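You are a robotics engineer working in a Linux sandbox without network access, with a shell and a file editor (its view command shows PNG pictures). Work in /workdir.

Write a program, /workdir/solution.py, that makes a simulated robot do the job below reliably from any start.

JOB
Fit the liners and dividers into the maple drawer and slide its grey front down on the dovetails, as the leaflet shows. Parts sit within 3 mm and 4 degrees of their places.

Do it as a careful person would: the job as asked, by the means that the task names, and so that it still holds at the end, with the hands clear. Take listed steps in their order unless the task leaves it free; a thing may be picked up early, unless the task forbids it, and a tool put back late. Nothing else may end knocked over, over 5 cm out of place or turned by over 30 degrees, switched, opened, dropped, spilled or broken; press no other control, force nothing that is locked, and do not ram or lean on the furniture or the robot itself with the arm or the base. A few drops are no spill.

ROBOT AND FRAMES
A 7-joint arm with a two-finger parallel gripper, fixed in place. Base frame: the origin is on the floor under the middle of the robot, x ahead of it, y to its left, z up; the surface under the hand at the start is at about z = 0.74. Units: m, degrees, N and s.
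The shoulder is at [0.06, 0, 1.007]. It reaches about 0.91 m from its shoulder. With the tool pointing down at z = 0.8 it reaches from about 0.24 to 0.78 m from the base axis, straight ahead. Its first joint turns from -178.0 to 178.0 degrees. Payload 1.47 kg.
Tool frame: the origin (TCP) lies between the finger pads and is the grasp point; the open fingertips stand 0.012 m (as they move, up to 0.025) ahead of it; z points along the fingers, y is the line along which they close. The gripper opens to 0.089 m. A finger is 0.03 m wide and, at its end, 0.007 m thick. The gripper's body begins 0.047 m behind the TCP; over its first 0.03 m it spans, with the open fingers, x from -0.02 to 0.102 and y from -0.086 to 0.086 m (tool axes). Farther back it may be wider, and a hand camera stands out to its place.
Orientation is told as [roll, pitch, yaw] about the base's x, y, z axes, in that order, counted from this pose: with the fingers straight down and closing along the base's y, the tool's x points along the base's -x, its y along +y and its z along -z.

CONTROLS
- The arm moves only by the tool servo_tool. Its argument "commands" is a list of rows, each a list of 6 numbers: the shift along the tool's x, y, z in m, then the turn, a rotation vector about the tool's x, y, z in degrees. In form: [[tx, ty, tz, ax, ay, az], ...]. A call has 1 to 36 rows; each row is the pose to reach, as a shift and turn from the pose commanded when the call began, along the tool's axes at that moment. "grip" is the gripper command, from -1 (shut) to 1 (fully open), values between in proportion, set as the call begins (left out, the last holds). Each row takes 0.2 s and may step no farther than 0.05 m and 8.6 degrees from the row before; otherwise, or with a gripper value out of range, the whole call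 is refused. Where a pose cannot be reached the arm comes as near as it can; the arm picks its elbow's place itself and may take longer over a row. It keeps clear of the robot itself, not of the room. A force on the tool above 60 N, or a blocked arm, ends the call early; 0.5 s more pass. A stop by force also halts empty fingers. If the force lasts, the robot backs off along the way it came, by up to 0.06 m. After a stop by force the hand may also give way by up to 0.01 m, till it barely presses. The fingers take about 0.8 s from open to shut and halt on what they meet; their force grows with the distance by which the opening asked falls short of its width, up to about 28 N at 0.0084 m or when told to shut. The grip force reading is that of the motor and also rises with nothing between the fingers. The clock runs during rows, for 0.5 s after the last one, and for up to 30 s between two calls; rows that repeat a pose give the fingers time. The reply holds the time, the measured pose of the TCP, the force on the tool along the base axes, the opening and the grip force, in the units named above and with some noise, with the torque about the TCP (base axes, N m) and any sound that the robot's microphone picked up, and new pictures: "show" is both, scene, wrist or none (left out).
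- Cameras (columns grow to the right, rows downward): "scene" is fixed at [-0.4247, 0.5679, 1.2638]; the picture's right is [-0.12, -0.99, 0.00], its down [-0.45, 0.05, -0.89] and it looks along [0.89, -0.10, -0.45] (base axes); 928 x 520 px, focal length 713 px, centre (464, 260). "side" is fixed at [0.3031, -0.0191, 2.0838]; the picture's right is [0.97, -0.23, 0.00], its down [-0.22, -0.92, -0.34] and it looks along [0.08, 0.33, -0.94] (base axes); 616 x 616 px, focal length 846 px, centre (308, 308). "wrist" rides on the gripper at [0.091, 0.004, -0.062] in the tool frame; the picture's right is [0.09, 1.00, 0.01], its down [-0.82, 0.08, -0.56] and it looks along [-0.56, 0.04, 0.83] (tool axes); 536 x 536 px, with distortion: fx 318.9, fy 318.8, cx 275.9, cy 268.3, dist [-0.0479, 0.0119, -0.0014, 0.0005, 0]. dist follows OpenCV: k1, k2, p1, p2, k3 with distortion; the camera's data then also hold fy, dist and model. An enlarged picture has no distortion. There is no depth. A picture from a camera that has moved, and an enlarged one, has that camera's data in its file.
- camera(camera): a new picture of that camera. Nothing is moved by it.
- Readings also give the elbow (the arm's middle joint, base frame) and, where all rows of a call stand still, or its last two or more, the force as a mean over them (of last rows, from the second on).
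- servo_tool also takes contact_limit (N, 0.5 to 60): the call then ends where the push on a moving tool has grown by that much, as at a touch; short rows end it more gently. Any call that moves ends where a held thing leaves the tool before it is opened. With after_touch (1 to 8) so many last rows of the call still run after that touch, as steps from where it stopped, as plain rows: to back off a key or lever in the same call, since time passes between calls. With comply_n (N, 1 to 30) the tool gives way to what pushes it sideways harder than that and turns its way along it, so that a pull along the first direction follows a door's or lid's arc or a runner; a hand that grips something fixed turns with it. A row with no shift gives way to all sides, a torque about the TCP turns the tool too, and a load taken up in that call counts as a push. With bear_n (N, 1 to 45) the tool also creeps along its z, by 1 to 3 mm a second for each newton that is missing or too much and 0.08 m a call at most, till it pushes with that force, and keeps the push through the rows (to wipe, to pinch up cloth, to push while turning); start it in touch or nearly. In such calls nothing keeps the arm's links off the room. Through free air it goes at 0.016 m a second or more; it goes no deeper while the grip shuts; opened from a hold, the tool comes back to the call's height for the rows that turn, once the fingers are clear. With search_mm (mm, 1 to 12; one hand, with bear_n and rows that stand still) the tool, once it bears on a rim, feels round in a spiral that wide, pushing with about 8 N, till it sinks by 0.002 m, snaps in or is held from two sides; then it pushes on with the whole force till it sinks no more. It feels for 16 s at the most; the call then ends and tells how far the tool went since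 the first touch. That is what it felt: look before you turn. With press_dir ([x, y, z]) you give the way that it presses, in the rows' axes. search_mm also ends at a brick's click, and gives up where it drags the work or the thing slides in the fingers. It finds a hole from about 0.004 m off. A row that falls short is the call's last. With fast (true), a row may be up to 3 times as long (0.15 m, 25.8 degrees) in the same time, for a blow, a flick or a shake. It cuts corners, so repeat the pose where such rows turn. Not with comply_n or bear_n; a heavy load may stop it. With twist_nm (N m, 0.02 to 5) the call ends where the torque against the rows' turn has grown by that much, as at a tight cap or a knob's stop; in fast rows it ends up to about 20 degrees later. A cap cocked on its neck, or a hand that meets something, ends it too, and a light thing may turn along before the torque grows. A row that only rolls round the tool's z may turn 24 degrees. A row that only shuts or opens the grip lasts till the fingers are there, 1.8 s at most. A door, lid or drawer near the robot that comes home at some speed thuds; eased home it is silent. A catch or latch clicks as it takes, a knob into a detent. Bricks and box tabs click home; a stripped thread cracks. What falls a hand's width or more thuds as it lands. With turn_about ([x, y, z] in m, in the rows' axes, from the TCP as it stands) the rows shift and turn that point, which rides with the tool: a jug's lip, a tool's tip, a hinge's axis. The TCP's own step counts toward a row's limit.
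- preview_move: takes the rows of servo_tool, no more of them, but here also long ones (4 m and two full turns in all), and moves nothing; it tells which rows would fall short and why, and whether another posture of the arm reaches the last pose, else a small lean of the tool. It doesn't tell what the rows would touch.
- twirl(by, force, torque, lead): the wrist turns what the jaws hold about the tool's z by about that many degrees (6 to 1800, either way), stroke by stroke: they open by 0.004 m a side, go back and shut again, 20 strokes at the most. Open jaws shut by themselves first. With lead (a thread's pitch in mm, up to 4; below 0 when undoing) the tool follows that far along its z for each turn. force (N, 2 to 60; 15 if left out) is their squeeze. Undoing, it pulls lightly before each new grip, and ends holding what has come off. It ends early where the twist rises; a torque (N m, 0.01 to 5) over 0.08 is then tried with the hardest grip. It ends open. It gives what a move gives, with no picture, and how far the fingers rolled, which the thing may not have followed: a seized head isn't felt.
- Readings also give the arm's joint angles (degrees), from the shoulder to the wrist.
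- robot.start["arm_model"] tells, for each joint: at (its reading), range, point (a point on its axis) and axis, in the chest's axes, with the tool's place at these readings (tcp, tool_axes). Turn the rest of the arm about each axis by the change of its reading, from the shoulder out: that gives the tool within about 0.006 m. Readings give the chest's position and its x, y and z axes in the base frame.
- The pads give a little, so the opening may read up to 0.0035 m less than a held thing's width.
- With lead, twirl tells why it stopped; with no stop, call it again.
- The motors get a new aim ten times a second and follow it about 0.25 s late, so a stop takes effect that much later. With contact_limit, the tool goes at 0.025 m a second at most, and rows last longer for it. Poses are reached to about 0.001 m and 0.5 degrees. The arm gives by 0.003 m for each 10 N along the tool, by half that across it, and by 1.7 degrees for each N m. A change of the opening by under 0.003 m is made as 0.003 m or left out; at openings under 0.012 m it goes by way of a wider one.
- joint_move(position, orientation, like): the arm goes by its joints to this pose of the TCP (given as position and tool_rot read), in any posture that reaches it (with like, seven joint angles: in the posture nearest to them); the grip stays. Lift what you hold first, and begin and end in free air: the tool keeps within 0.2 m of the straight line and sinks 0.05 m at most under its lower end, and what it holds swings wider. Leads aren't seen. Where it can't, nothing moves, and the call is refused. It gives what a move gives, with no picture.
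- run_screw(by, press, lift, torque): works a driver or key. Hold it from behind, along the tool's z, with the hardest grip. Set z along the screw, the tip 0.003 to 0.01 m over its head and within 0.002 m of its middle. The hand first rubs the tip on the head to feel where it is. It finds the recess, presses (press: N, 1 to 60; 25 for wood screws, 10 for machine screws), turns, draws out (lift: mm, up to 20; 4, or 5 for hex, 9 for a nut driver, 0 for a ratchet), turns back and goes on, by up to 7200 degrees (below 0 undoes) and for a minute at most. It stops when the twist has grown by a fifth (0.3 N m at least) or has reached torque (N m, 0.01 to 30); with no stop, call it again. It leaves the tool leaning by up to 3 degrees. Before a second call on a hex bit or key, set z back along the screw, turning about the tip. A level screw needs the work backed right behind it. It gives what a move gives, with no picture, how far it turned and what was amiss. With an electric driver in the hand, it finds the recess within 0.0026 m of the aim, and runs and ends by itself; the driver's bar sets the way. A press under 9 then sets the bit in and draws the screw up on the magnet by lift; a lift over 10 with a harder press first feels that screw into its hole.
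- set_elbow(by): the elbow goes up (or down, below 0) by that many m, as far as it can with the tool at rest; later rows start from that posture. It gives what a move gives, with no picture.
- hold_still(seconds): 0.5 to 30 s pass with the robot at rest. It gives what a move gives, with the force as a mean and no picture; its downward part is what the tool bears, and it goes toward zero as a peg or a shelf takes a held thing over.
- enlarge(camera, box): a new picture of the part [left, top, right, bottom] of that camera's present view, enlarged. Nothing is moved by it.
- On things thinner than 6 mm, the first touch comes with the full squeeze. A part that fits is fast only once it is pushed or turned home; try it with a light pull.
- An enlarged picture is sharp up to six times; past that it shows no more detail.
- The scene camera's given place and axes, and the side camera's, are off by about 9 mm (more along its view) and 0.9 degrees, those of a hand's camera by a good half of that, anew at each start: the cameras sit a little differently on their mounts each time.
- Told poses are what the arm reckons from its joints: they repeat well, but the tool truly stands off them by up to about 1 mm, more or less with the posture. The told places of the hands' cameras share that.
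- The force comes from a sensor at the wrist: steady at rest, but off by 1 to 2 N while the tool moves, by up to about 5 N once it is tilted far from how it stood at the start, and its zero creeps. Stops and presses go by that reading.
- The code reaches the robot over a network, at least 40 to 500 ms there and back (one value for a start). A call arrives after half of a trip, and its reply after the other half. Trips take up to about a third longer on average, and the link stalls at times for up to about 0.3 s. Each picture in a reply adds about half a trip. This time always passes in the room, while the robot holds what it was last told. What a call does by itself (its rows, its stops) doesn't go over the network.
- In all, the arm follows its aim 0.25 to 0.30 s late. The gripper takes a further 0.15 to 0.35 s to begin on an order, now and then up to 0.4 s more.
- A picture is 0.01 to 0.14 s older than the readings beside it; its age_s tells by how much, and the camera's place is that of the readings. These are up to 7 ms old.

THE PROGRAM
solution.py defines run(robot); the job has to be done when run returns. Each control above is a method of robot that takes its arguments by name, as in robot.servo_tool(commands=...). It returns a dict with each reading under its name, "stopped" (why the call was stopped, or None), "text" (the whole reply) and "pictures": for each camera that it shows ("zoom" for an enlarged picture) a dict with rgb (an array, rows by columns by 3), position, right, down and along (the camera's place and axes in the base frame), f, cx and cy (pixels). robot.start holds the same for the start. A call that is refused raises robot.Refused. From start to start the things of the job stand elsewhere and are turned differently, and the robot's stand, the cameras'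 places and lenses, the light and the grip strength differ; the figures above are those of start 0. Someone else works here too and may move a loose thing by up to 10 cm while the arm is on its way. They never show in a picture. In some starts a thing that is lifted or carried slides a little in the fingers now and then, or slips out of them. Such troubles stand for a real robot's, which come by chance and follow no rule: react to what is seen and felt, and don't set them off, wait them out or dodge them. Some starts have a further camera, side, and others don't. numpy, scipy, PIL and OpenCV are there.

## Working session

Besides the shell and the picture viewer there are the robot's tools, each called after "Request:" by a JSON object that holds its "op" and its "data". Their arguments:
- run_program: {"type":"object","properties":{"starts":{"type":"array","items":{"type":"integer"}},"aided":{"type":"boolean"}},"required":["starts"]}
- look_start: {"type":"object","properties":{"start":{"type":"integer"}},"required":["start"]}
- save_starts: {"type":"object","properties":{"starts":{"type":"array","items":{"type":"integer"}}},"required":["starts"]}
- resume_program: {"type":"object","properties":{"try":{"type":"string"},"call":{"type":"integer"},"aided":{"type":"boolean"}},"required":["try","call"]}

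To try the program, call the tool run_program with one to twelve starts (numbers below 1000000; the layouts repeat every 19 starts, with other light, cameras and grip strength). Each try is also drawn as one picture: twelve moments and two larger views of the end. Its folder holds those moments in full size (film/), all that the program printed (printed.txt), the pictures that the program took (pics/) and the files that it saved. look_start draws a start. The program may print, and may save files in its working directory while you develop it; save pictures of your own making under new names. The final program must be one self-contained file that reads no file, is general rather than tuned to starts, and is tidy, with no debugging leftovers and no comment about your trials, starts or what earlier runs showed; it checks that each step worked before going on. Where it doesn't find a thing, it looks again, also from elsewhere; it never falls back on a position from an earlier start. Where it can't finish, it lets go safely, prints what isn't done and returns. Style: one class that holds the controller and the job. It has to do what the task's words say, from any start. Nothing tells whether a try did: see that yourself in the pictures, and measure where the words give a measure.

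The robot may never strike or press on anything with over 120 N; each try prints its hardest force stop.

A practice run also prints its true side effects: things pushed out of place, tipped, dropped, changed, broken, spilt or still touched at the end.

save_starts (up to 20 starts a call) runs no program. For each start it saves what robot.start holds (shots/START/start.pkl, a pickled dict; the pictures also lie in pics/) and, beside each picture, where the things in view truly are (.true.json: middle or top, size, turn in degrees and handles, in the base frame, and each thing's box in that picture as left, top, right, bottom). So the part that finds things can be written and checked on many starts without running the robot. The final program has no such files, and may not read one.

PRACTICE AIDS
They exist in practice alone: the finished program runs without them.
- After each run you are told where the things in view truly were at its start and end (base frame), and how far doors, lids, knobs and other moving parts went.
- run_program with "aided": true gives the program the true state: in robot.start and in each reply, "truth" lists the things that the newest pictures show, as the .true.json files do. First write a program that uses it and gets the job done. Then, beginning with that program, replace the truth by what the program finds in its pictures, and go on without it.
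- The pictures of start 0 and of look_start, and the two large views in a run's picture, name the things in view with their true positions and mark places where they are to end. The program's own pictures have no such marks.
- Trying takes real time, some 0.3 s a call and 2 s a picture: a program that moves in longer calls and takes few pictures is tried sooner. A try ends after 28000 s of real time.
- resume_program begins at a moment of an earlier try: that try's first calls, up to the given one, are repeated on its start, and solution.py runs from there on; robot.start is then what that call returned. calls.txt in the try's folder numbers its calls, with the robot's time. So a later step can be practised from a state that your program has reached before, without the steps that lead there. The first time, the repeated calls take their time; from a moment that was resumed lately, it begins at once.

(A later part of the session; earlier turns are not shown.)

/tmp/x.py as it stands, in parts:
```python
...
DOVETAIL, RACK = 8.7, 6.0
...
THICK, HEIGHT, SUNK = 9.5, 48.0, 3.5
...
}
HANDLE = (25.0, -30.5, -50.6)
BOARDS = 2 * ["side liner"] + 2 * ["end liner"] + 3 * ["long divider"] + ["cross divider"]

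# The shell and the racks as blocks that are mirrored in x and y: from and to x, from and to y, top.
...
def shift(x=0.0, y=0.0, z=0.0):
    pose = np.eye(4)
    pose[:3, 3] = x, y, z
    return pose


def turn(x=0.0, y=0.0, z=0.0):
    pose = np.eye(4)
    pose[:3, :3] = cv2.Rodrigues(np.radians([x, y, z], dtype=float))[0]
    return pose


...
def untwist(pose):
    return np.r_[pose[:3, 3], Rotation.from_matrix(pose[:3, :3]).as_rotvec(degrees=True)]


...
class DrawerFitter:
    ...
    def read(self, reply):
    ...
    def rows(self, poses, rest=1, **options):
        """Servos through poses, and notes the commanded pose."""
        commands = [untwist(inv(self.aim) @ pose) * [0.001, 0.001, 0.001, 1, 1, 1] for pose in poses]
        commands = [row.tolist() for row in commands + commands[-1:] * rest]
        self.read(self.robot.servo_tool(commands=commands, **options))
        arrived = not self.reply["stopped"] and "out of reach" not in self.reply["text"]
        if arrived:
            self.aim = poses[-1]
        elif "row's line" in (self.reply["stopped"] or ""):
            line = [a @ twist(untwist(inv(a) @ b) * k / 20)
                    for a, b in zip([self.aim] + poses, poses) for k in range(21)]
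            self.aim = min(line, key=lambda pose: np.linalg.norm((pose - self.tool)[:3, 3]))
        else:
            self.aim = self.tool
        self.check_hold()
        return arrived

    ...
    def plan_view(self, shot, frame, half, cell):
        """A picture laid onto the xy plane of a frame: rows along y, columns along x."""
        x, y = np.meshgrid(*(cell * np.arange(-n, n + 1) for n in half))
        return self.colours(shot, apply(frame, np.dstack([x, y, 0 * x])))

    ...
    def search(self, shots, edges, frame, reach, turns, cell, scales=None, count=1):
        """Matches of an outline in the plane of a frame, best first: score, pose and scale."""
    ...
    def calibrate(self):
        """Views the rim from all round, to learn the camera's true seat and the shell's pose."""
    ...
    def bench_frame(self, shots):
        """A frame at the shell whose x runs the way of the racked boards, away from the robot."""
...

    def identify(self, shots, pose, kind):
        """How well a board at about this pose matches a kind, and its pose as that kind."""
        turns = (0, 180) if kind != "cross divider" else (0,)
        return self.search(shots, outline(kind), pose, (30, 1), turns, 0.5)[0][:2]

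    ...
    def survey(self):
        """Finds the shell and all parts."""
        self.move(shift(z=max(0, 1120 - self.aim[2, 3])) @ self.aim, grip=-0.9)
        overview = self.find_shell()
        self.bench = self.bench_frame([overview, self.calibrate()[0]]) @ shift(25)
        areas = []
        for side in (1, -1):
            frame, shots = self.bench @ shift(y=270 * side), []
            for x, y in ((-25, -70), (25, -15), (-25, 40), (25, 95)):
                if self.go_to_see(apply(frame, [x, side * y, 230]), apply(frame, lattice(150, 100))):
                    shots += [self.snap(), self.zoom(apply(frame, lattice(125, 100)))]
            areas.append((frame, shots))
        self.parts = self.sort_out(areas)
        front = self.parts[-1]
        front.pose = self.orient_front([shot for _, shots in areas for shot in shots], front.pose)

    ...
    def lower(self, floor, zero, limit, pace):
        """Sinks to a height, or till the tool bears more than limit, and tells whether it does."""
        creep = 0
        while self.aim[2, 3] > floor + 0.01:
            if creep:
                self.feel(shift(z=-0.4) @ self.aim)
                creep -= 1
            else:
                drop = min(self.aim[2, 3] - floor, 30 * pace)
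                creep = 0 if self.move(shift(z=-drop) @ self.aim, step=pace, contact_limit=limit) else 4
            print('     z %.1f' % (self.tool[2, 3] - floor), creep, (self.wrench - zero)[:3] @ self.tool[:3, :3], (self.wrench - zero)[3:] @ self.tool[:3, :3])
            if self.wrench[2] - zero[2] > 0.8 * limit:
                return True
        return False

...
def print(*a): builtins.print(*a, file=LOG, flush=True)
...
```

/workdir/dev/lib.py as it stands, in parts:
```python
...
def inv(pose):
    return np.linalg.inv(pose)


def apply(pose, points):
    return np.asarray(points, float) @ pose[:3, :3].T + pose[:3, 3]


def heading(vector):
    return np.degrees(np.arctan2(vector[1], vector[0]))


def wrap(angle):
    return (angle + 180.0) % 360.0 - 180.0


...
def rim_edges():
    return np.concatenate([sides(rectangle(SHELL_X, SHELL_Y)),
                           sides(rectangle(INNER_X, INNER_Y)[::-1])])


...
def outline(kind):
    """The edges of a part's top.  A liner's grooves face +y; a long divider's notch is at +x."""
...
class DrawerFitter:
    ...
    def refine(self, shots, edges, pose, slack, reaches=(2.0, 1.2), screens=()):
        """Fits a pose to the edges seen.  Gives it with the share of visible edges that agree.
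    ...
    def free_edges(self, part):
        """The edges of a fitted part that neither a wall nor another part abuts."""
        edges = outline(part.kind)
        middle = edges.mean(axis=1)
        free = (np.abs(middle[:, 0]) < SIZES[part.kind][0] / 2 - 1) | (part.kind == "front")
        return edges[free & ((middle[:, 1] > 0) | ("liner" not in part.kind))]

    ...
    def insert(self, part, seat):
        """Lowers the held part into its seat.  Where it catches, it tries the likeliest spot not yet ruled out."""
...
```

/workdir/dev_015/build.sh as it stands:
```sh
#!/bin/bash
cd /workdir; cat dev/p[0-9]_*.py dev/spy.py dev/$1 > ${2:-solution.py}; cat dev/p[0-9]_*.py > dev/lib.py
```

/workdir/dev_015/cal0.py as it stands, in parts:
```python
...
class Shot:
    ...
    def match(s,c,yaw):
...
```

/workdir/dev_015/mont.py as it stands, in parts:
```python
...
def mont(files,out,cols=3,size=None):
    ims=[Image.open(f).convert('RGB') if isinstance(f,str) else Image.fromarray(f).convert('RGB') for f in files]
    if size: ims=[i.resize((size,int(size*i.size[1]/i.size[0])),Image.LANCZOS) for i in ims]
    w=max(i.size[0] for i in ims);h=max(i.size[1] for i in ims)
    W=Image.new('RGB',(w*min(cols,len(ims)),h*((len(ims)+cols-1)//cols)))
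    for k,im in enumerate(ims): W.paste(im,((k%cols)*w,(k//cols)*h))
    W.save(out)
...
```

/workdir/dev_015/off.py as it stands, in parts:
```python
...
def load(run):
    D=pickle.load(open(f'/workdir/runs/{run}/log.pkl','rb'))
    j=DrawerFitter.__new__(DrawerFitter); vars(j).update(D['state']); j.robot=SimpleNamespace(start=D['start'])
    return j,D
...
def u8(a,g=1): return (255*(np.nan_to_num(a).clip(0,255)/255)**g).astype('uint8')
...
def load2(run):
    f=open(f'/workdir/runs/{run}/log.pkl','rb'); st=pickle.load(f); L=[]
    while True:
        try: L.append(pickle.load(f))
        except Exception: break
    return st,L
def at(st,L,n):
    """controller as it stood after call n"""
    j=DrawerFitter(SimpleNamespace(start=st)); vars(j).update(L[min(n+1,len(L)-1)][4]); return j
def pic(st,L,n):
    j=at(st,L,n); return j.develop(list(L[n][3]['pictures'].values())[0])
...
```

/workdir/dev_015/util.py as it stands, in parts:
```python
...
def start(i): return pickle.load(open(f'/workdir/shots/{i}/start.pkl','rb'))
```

View /tmp/a.png

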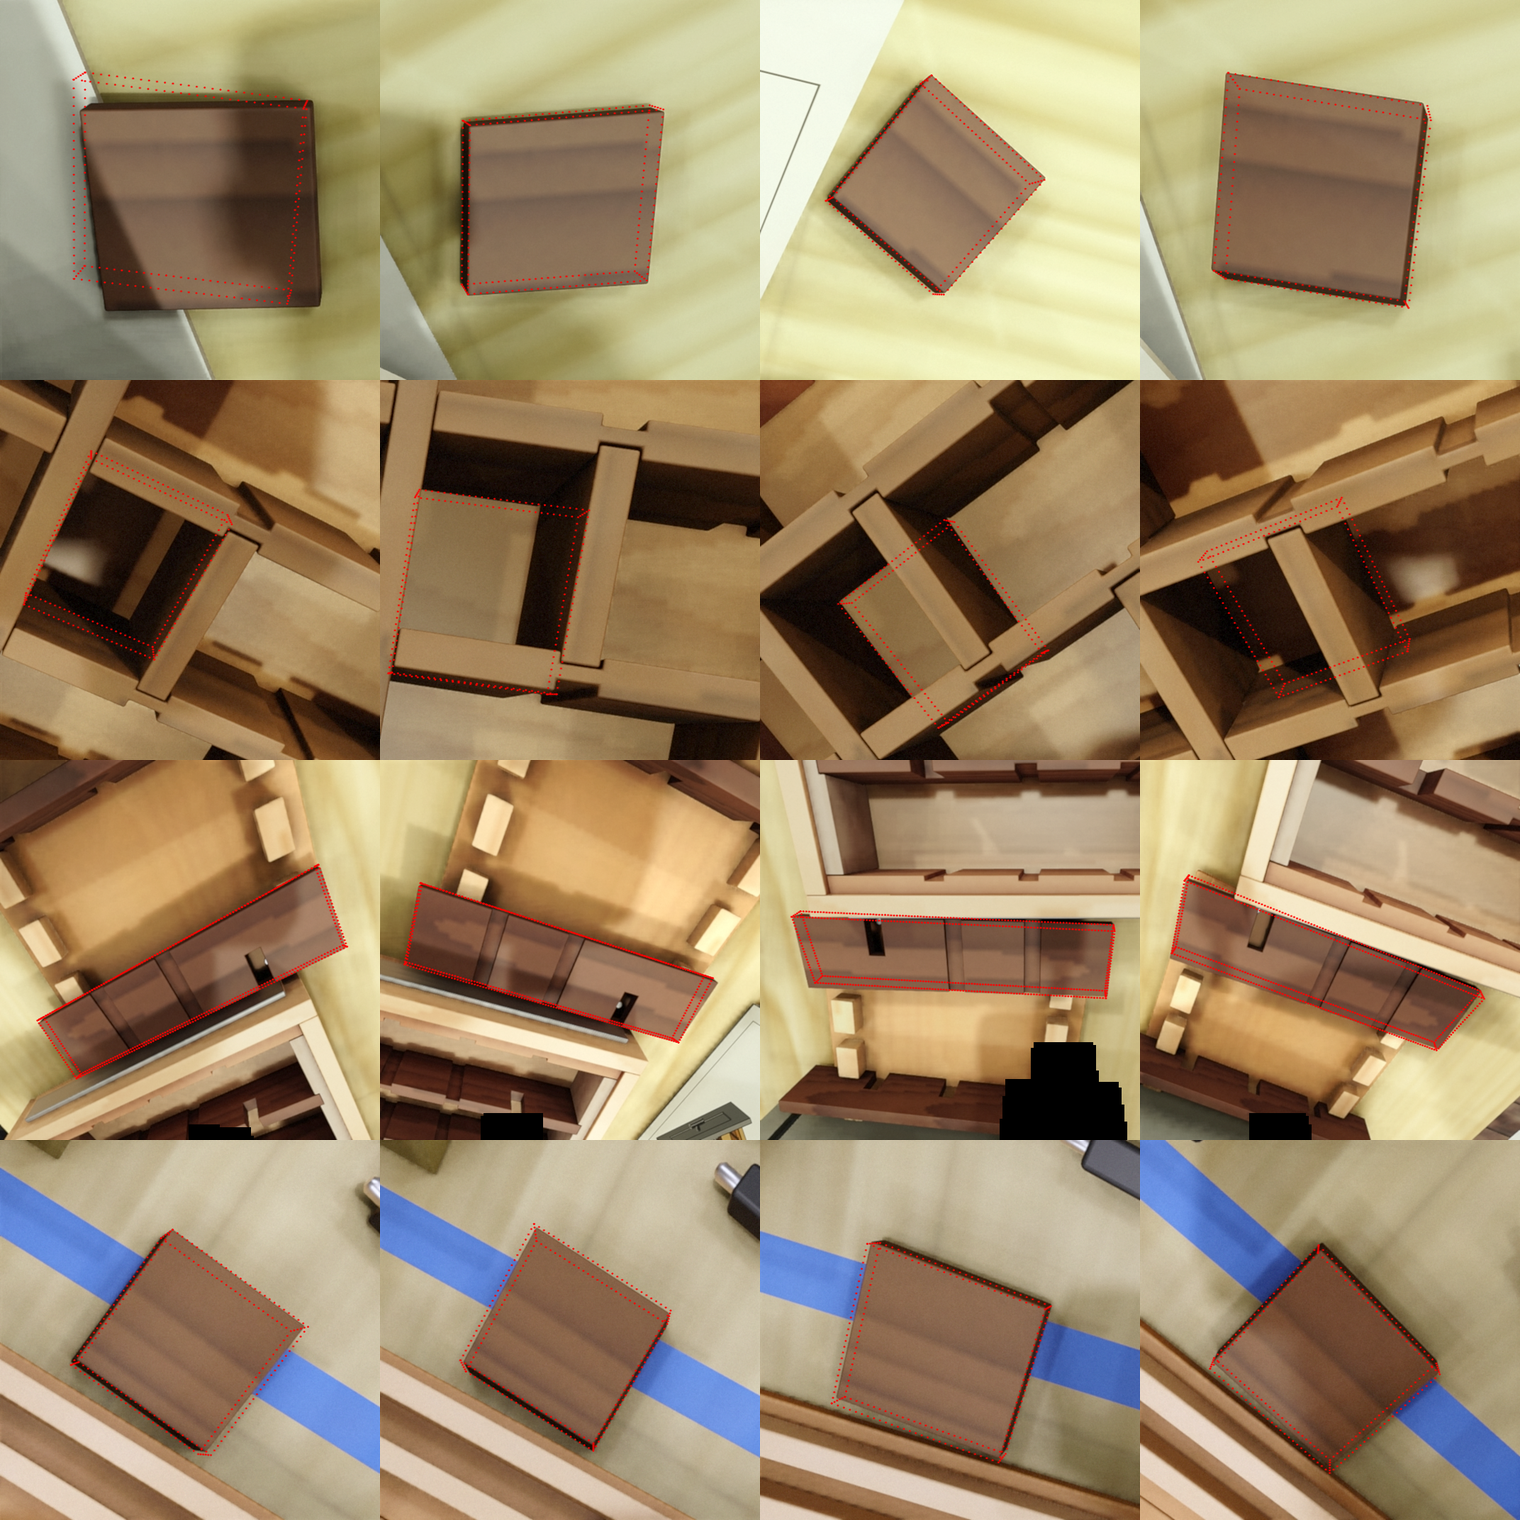

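```bash
cd /workdir; python3 - <<'E'
import sys; sys.path.insert(0,'dev')
from off import *
seen=set()
for r in sorted(glob.glob('runs/01[2-5]*'),reverse=True):
    k=int(r.split('start')[1])%19
    if k in seen: continue
    try: st,L=load2(r.split('/')[1])
    except Exception: continue
    if not L or len(L[0])!=5: continue
    j=at(st,L,len(L)-1); T=None
    for l in L:
        for t in (l[3] or {}).get('truth',[]):
            if 'leaflet' in t['name'] and T is None: T=t
    if T is None or not hasattr(j,'bench'): continue
    seen.add(k); B=inv(j.bench)
    for p in j.parts:
        if not hasattr(p,'home'): p.home=p.pose
    P=np.array([apply(B,p.home[:3,3]) for p in j.parts])
    print(k,apply(B,np.array(T['centre'])*1000).round(),T['size'],round(wrap(T['yaw']+90-heading(j.bench[:3,0]))),T.get('tilt'),'y',P[:,1].min().round(),P[:,1].max().round(),'x',P[:,0].min().round(),P[:,0].max().round(),'robot',apply(B,[60,0,0])[:2].round())
    del L
E
cat start0/pics/000_scene.json | head -30; python3 -c "
import pickle,numpy as np
s=pickle.load(open('/workdir/shots/0/start.pkl','rb'));np.set_printoptions(precision=3,suppress=True)
for k,v in s['arm_model'].items(): print(k,np.array(v).tolist())"
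```

```text
11 [247. -26.  82.] [0.42, 0.193, 0.265] 0 0 y -373.0 314.0 x -105.0 126.0 robot [-446.  -67.]
10 [304. -21.  79.] [0.42, 0.193, 0.265] 1 0 y -370.0 323.0 x -76.0 171.0 robot [-456. -156.]
9 [260. -69.  80.] [0.42, 0.193, 0.265] 6 0 y -361.0 336.0 x -121.0 130.0 robot [-414.  -37.]
8 [252.  22.  81.] [0.42, 0.193, 0.265] -2 0 y -363.0 370.0 x -144.0 98.0 robot [-492. -149.]
7 [ 242. -119.   79.] [0.42, 0.193, 0.265] 2 0 y -338.0 353.0 x -157.0 81.0 robot [-446.  -73.]
6 [239.  51.  80.] [0.42, 0.193, 0.265] -1 0 y -330.0 362.0 x -131.0 127.0 robot [-375.  -37.]
5 [266.  39.  80.] [0.42, 0.193, 0.265] 4 0 y -339.0 347.0 x -101.0 131.0 robot [-386.   16.]
4 [265. -80.  79.] [0.42, 0.193, 0.265] 3 0 y -353.0 338.0 x -128.0 117.0 robot [-593.  -16.]
3 [295.  46.  78.] [0.42, 0.193, 0.265] -2 0 y -369.0 323.0 x -108.0 133.0 robot [-435. -179.]
2 [290. -48.  80.] [0.42, 0.193, 0.265] 1 0 y -355.0 334.0 x -109.0 132.0 robot [-353. -107.]
1 [243.   8.  82.] [0.42, 0.193, 0.265] -6 0 y -349.0 337.0 x -136.0 101.0 robot [-499.  -80.]
0 [262. -15.  78.] [0.42, 0.193, 0.265] 4 0 y -359.0 337.0 x -134.0 118.0 robot [-577. -110.]
18 [279. -30.  80.] [0.42, 0.193, 0.265] -1 0 y -336.0 356.0 x -120.0 119.0 robot [-378.   -4.]
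17 [258.  51.  80.] [0.42, 0.193, 0.265] -1 0 y -343.0 346.0 x -144.0 102.0 robot [-504. -120.]
16 [251.  48.  78.] [0.42, 0.193, 0.265] 0 0 y -325.0 372.0 x -127.0 126.0 robot [-384.  -50.]
15 [234.  61.  79.] [0.42, 0.193, 0.265] 4 0 y -325.0 371.0 x -144.0 107.0 robot [-413.  -15.]
14 [247.  31.  80.] [0.42, 0.193, 0.265] -3 0 y -333.0 354.0 x -134.0 104.0 robot [-500. -148.]
13 [262.  40.  79.] [0.42, 0.193, 0.265] 4 0 y -368.0 326.0 x -99.0 148.0 robot [-424.  -25.]
12 [255. -61.  78.] [0.42, 0.193, 0.265] -5 0 y -341.0 356.0 x -134.0 120.0 robot [-388.  -31.]
{"position": [-0.4247, 0.5679, 1.2638], "right": [-0.1175, -0.9931, 0.0], "down": [-0.4468, 0.0528, -0.8931], "along": [0.8869, -0.1049, -0.4499], "f": 713.4, "cx": 464.0, "cy": 260.0, "age_s": 0.062}at [35.69, 0.86, 0.99, 111.55, -0.02, 67.64, -143.33]
range [[-175.0, 175.0], [-116.0, 118.0], [-175.0, 175.0], [-3.0, 181.0], [-175.0, 175.0], [-95.0, 178.0], [-175.0, 175.0]]
point [[0.06, 0.0, 0.0], [0.06, 0.0, 0.0], [0.0636, 0.0026, 0.293], [0.1057, 0.0339, 0.2922], [0.3833, 0.2407, 0.2333], [0.3833, 0.2407, 0.2333], [0.4442, 0.286, 0.1362]]
axis [[0.0, 0.0, 1.0], [-0.5834, 0.8122, 0.0], [0.0122, 0.0087, 0.9999], [-0.5972, 0.8021, 0.0003], [0.7414, 0.5522, -0.3812], [-0.5973, 0.802, 0.0], [-0.0006, -0.0005, -1.0]]
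slides [False, False, False, False, False, False, False]
tcp [0.4441, 0.286, -0.0136]
tool_axes [[-1.0, -0.0002, 0.0006], [-0.0002, 1.0, -0.0005], [-0.0006, -0.0005, -1.0]]
```

```bash
cd /workdir; python3 - <<'E'
p='/workdir/dev/p3_survey.py'; s=open(p).read()
s=s.replace('''    def identify(self''','''    def find_leaflet(self, shots):
        """The frame in the middle of the leaflet's foot, where yellow wood gives way to white paper."""
        matches = []
        for angle in range(-10, 11, 2):
            frame = self.bench @ shift(190, 0, -RACK - HEIGHT * self.scale) @ turn(z=angle)
            views = np.log([self.plan_view(shot, frame, (40, 200), 2.0) + 20 for shot in shots])
            pale = views[..., 2] - views[..., 0]
            step = np.nan_to_num(pale[..., 4:] - pale[..., :-4]).clip(-0.2, 0.2).sum(axis=0)
            step = cv2.blur(step, (1, int(LEAFLET[1] / 2)), borderType=cv2.BORDER_CONSTANT)
            _, score, _, (x, y) = cv2.minMaxLoc(step)
            matches.append((score, frame @ shift(2.0 * (x - 38), 2.0 * (y - 200))))
        return max(matches, key=lambda match: match[0])[1]

    def identify(self''')
s=s.replace('''        self.bench = self.bench_frame([overview, self.calibrate()[0]]) @ shift(25)
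''','''        shots = [overview, self.calibrate()[0]]
        self.bench = self.bench_frame(shots) @ shift(25)
        self.leaflet = self.find_leaflet(shots)
''')
open(p,'w').write(s)
p='/workdir/dev/p0_head.py'; s=open(p).read()
s=s.replace("HANDLE = (25.0, -30.5, -50.6)\n","HANDLE = (25.0, -30.5, -50.6)\nLEAFLET = (134.0, 420.0, 265.0)\n")
open(p,'w').write(s)
E
dev/build.sh tail_a.py /tmp/x.py; python3 - <<'E'
import sys; sys.path.insert(0,'dev')
from off import *
seen=set(); OUT={}
for r in sorted(glob.glob('runs/01[3-5]*'),reverse=True):
    try: st,L=load2(r.split('/')[1])
    except Exception: continue
    j=at(st,L,len(L)-1); T=None
    for l in L:
        for t in (l[3] or {}).get('truth',[]):
            if 'leaflet' in t['name'] and T is None: T=t
    a=[n for n,l in enumerate(L) if 'find_shell/snap' in l[0]][-1]; b=[n for n,l in enumerate(L) if 'calibrate/snap' in l[0]][0]
    F=j.find_leaflet([pic(st,L,a),pic(st,L,b)]); OUT[r[5:8]+'_'+r.split('start')[1]]=F
    print(r[5:],apply(inv(F),np.array(T['centre'])*1000).round(),round(wrap(T['yaw']+90-heading(F[:3,0]))),end=' | ')
    del L
pickle.dump(OUT,open('dev/leaflets.pkl','wb'))
E
```

```text
015_start30 [ 95.   2. 134.] 0 | 015_start29 [ 96.   3. 133.] 1 | 015_start28 [ 96.   2. 135.] 0 | 015_start27 [ 97.   4. 134.] 0 | 015_start26 [100.   4. 133.] 0 | 015_start25 [ 99.   1. 134.] -1 | 015_start24 [ 97.   4. 133.] 0 | 015_start23 [  98. -237.  133.] -1 | 015_start22 [ 95.   3. 132.] 0 | 015_start21 [ 96.   2. 133.] 1 | 015_start20 [ 96.   3. 134.] 0 | 015_start19 [ 96.  -4. 133.] 0 | 014_start9 [ 96.   9. 133.] 0 | 014_start8 [ 97.   2. 134.] -1 | 014_start37 [ 99.   6. 134.] -1 | 014_start36 [ 98.  11. 133.] -1 | 014_start35 [ 93.   2. 134.] 0 | 014_start30 [ 95.   2. 134.] 0 | 014_start28 [ 96.   6. 136.]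 0 | 014_start27 [ 97.   4. 134.] 0 | 014_start26 [ 98.   6. 132.] 0 | 014_start25 [ 97.  -7. 133.] -1 | 014_start22 [ 97.   6. 132.] -1 | 014_start19 [ 96.  -4. 133.] 0 | 013_start34 [ 95.  -6. 134.] 0 | 013_start33 [ 93.   6. 133.] 1 | 013_start32 [ 96.  -4. 133.] 0 | 013_start31 [ 97.   0. 133.] 1 | 013_start29 [ 96.   3. 133.] 1 | 013_start28 [ 96.   2. 135.] 0 | 013_start25 [ 99.   1. 133.] -1 | 013_start24 [ 97.   4. 133.] 0 | 013_start23 [  98. -225.  133.] -1 | 013_start22 [ 97.  44. 132.] -1 | 013_start21 [ 96.  -1. 133.] 1 | 013_start20 [ 94.   5. 133.] 0 | 
```

```bash
cd /workdir; python3 - <<'E'
import sys; sys.path.insert(0,'dev')
from off import *
st,L=load2('015_start23')
a=[n for n,l in enumerate(L) if 'find_shell/snap' in l[0]][-1]; b=[n for n,l in enumerate(L) if 'calibrate/snap' in l[0]][0]
mont([u8(pic(st,L,a).image),u8(pic(st,L,b).image)],'/tmp/a.png',2,420)
E
```

```text
(no output)
```

View /tmp/a.png

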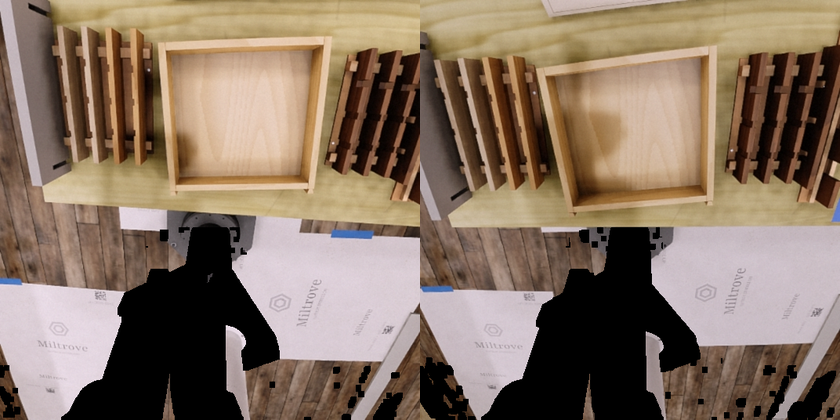

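```bash
cd /workdir; sed -i 's/shots = \[overview, self.calibrate()\[0\]\]/shots = [overview] + self.calibrate()/; s/self.bench = self.bench_frame(shots) @ shift(25)/self.bench = self.bench_frame(shots[:2]) @ shift(25)/' dev/p3_survey.py; dev/build.sh tail_a.py /tmp/x.py; python3 - <<'E'
import sys,re; sys.path.insert(0,'dev')
from off import *
OUT={}; R=[]; E=[]
for r in sorted(glob.glob('runs/01[3-5]*'),reverse=True):
    try: st,L=load2(r.split('/')[1])
    except Exception: continue
    j=at(st,L,len(L)-1); T=None
    for l in L:
        for t in (l[3] or {}).get('truth',[]):
            if 'leaflet' in t['name'] and T is None: T=t
    a=[n for n,l in enumerate(L) if 'find_shell/snap' in l[0]][-1:]+[n for n,l in enumerate(L) if 'calibrate/snap' in l[0]]
    F=j.find_leaflet([pic(st,L,n) for n in a]); OUT[r[5:8]+'_'+r.split('start')[1]]=F
    E.append(apply(inv(F),np.array(T['centre'])*1000))
    for n,l in enumerate(L[:-1]):
        if l[3] and l[3].get('stopped') and "row's line" in l[3]['stopped']:
            row=int(re.search(r'row (\d+)',l[3]['stopped']).group(1)); j.read(l[3]); e1=untwist(inv(L[n+1][4]['aim'])@j.tool); e0=untwist(inv(l[4]['aim'])@l[4]['tool'])
            R.append((len(l[2]['commands'])-row,l[2]['contact_limit'],np.linalg.norm(e1[:2]),np.linalg.norm((e1-e0)[3:]),r[5:],n,l[0][4:]))
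    del L
pickle.dump(OUT,open('dev/leaflets.pkl','wb'))
E=np.array(E); print(E.min(0),E.max(0))
print(len(R),sum(r[0]==0 for r in R))
for r in sorted(R,key=lambda r:-r[3])[:10]: print(r)
print([(round(r[2],1),round(r[3],1)) for r in R if r[0]==0][:30].__repr__().replace('np.float64',''))
E
```

```text
[ 92.51 -40.69 131.93] [ 97.55  28.54 135.56]
826 99
(0, 7, np.float64(1.431368825826678), np.float64(1.0049875880249721), '015_start25', 362, 'insert/square_up/lower/move/rows')
(0, 7, np.float64(2.0927623500102275), np.float64(0.8062257800374557), '015_start22', 271, 'insert/square_up/lower/move/rows')
(4, 2.5, np.float64(0.5864647563924082), np.float64(0.509902021335007), '015_start30', 104, 'insert/lower/move/rows')
(11, 0.9, np.float64(0.4589158021735876), np.float64(0.5000000634619158), '015_start20', 404, 'insert/lower/move/rows')
(10, 2.5, np.float64(0.310075079365311), np.float64(0.4704914611082214), '015_start24', 279, 'insert/lower/move/rows')
(7, 3.5, np.float64(0.31134509208424216), np.float64(0.4472134281116508), '015_start22', 317, 'set_down/lower/move/rows')
(27, 2.5, np.float64(0.14287961975861949), np.float64(0.42422285089660416), '013_start25', 357, 'insert/lower/move/rows')
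(2, 3.5, np.float64(1.105480829183211), np.float64(0.4123105708919533), '014_start27', 276, 'set_down/lower/move/rows')
(0, 3.5, np.float64(1.0487678285098856), np.float64(0.40000028026905915), '015_start25', 269, 'set_down/lower/move/rows')
(4, 2.5, np.float64(0.8991176506925961), np.float64(0.40000008681703814), '014_start22', 134, 'insert/lower/move/rows')
[((0.5), (0.1)), ((0.2), (0.0)), ((0.6), (0.1)), ((0.5), (0.0)), ((0.3), (0.1)), ((0.6), (0.0)), ((0.2), (0.0)), ((0.2), (0.0)), ((0.0), (0.0)), ((0.3), (0.0)), ((0.7), (0.1)), ((0.1), (0.0)), ((1.0), (0.4)), ((1.4), (1.0)), ((1.2), (0.1)), ((1.0), (0.1)), ((0.7), (0.0)), ((0.7), (0.1)), ((0.8), (0.1)), ((0.3), (0.1)), ((0.5), (0.0)), ((2.1), (0.8)), ((0.5), (0.1)), ((0.5), (0.1)), ((0.3), (0.2)), ((0.7), (0.0)), ((0.5), (0.0)), ((0.1), (0.0)), ((0.2), (0.0)), ((0.4), (0.0))]
```

```bash
cd /workdir; python3 - <<'E'
import sys,re; sys.path.insert(0,'dev')
from off import *
from collections import defaultdict
P=defaultdict(list); A=defaultdict(list); FL=defaultdict(list); RIM=[]
for r in sorted(glob.glob('runs/01[35]*')):
    st,L=load2(r.split('/')[1])
    ins=[n for n,l in enumerate(L) if l[0].endswith('inspect/zoom')]
    jend=at(st,L,len(L)-1); prev=None
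    for n in ins:
        j=at(st,L,n); S=[pic(st,L,n-1),pic(st,L,n)]
        j.shell,ag=j.refine(S,rim_edges(),j.shell,(3,3,0,0,0,2),(4.,2.,1.2)); RIM.append(ag)
        new=[k for k,p in enumerate(j.parts) if p.seat is not None and (prev is None or prev[0].parts[k].seat is None)]
        for k in new[:1]:
            p=j.parts[k]
            for jj,SS,T in ((j,S,P),)+(((prev[0],prev[1],A),) if prev else ()):
                pose,ag=jj.refine(SS,jj.free_edges(p),jj.shell@p.planned,(1,1,0,0,0,.5)); o=untwist(inv(jj.shell@p.planned)@pose)
                T[p.kind].append((ag,abs(o[0]),abs(o[1]),abs(o[5])))
        prev=(j,S)
    if r[5:8]=='013':
      loc=[n for n,l in enumerate(L) if 'locate' in l[0] and l[3] and l[3].get('pictures')]
      for k in range(0,len(loc)-3,4):
        j=at(st,L,loc[k+3]); j0=at(st,L,loc[k]); ch=[p for p,q in zip(j.parts,j0.parts) if not np.allclose(p.pose,q.pose)]
        if ch and ch[0].kind in ('side liner','end liner','long divider'):
            S=[pic(st,L,n) for n in loc[k:k+4]]; p=ch[0]
            FL[p.kind].append([j.search(S,outline(p.kind),p.pose,(40,3),[t],0.5)[0][0] for t in (0,180)])
    del L
print('rim',np.sort(RIM)[:5])
for k in P: 
    a=np.array(P[k]); b=np.array(A[k]); print(k,'present agree',np.sort(a[:,0])[:4],'max off',a.max(0)[1:],'absent',np.sort(b[:,0])[-4:])
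for k in FL: a=np.array(FL[k]); print(k,len(a),np.sort(a[:,0])[:3],np.sort(a[:,0]-a[:,1])[:5])
E
```

```text
rim [0.99 0.99 0.99 0.99 0.99]
side liner present agree [1. 1. 1. 1.] max off [0.74 0.75 0.31] absent [0.7  0.72 0.79 0.8 ]
end liner present agree [1. 1. 1. 1.] max off [0.6  0.66 0.09] absent [0.56 0.6  0.62 0.71]
long divider present agree [0.92 0.93 0.94 0.95] max off [0.92 1.08 0.51] absent [0.46 0.46 0.55 0.62]
cross divider present agree [0.96 0.98 0.98 0.98] max off [0.   0.92 0.27] absent [0.53 0.55 0.58 0.59]
short divider present agree [0.   0.33 0.33 0.67] max off [0.01 1.36 1.27] absent [0.75 0.75 0.81 0.81]
front present agree [1. 1. 1. 1.] max off [0.82 0.52 0.25] absent [0.37 0.4  0.45 0.72]
side liner 24 [0.63 0.64 0.64] [0.2  0.2  0.21 0.22 0.22]
end liner 22 [0.65 0.68 0.68] [0.22 0.23 0.23 0.23 0.23]
long divider 35 [0.54 0.57 0.57] [0.04 0.04 0.04 0.04 0.05]
```

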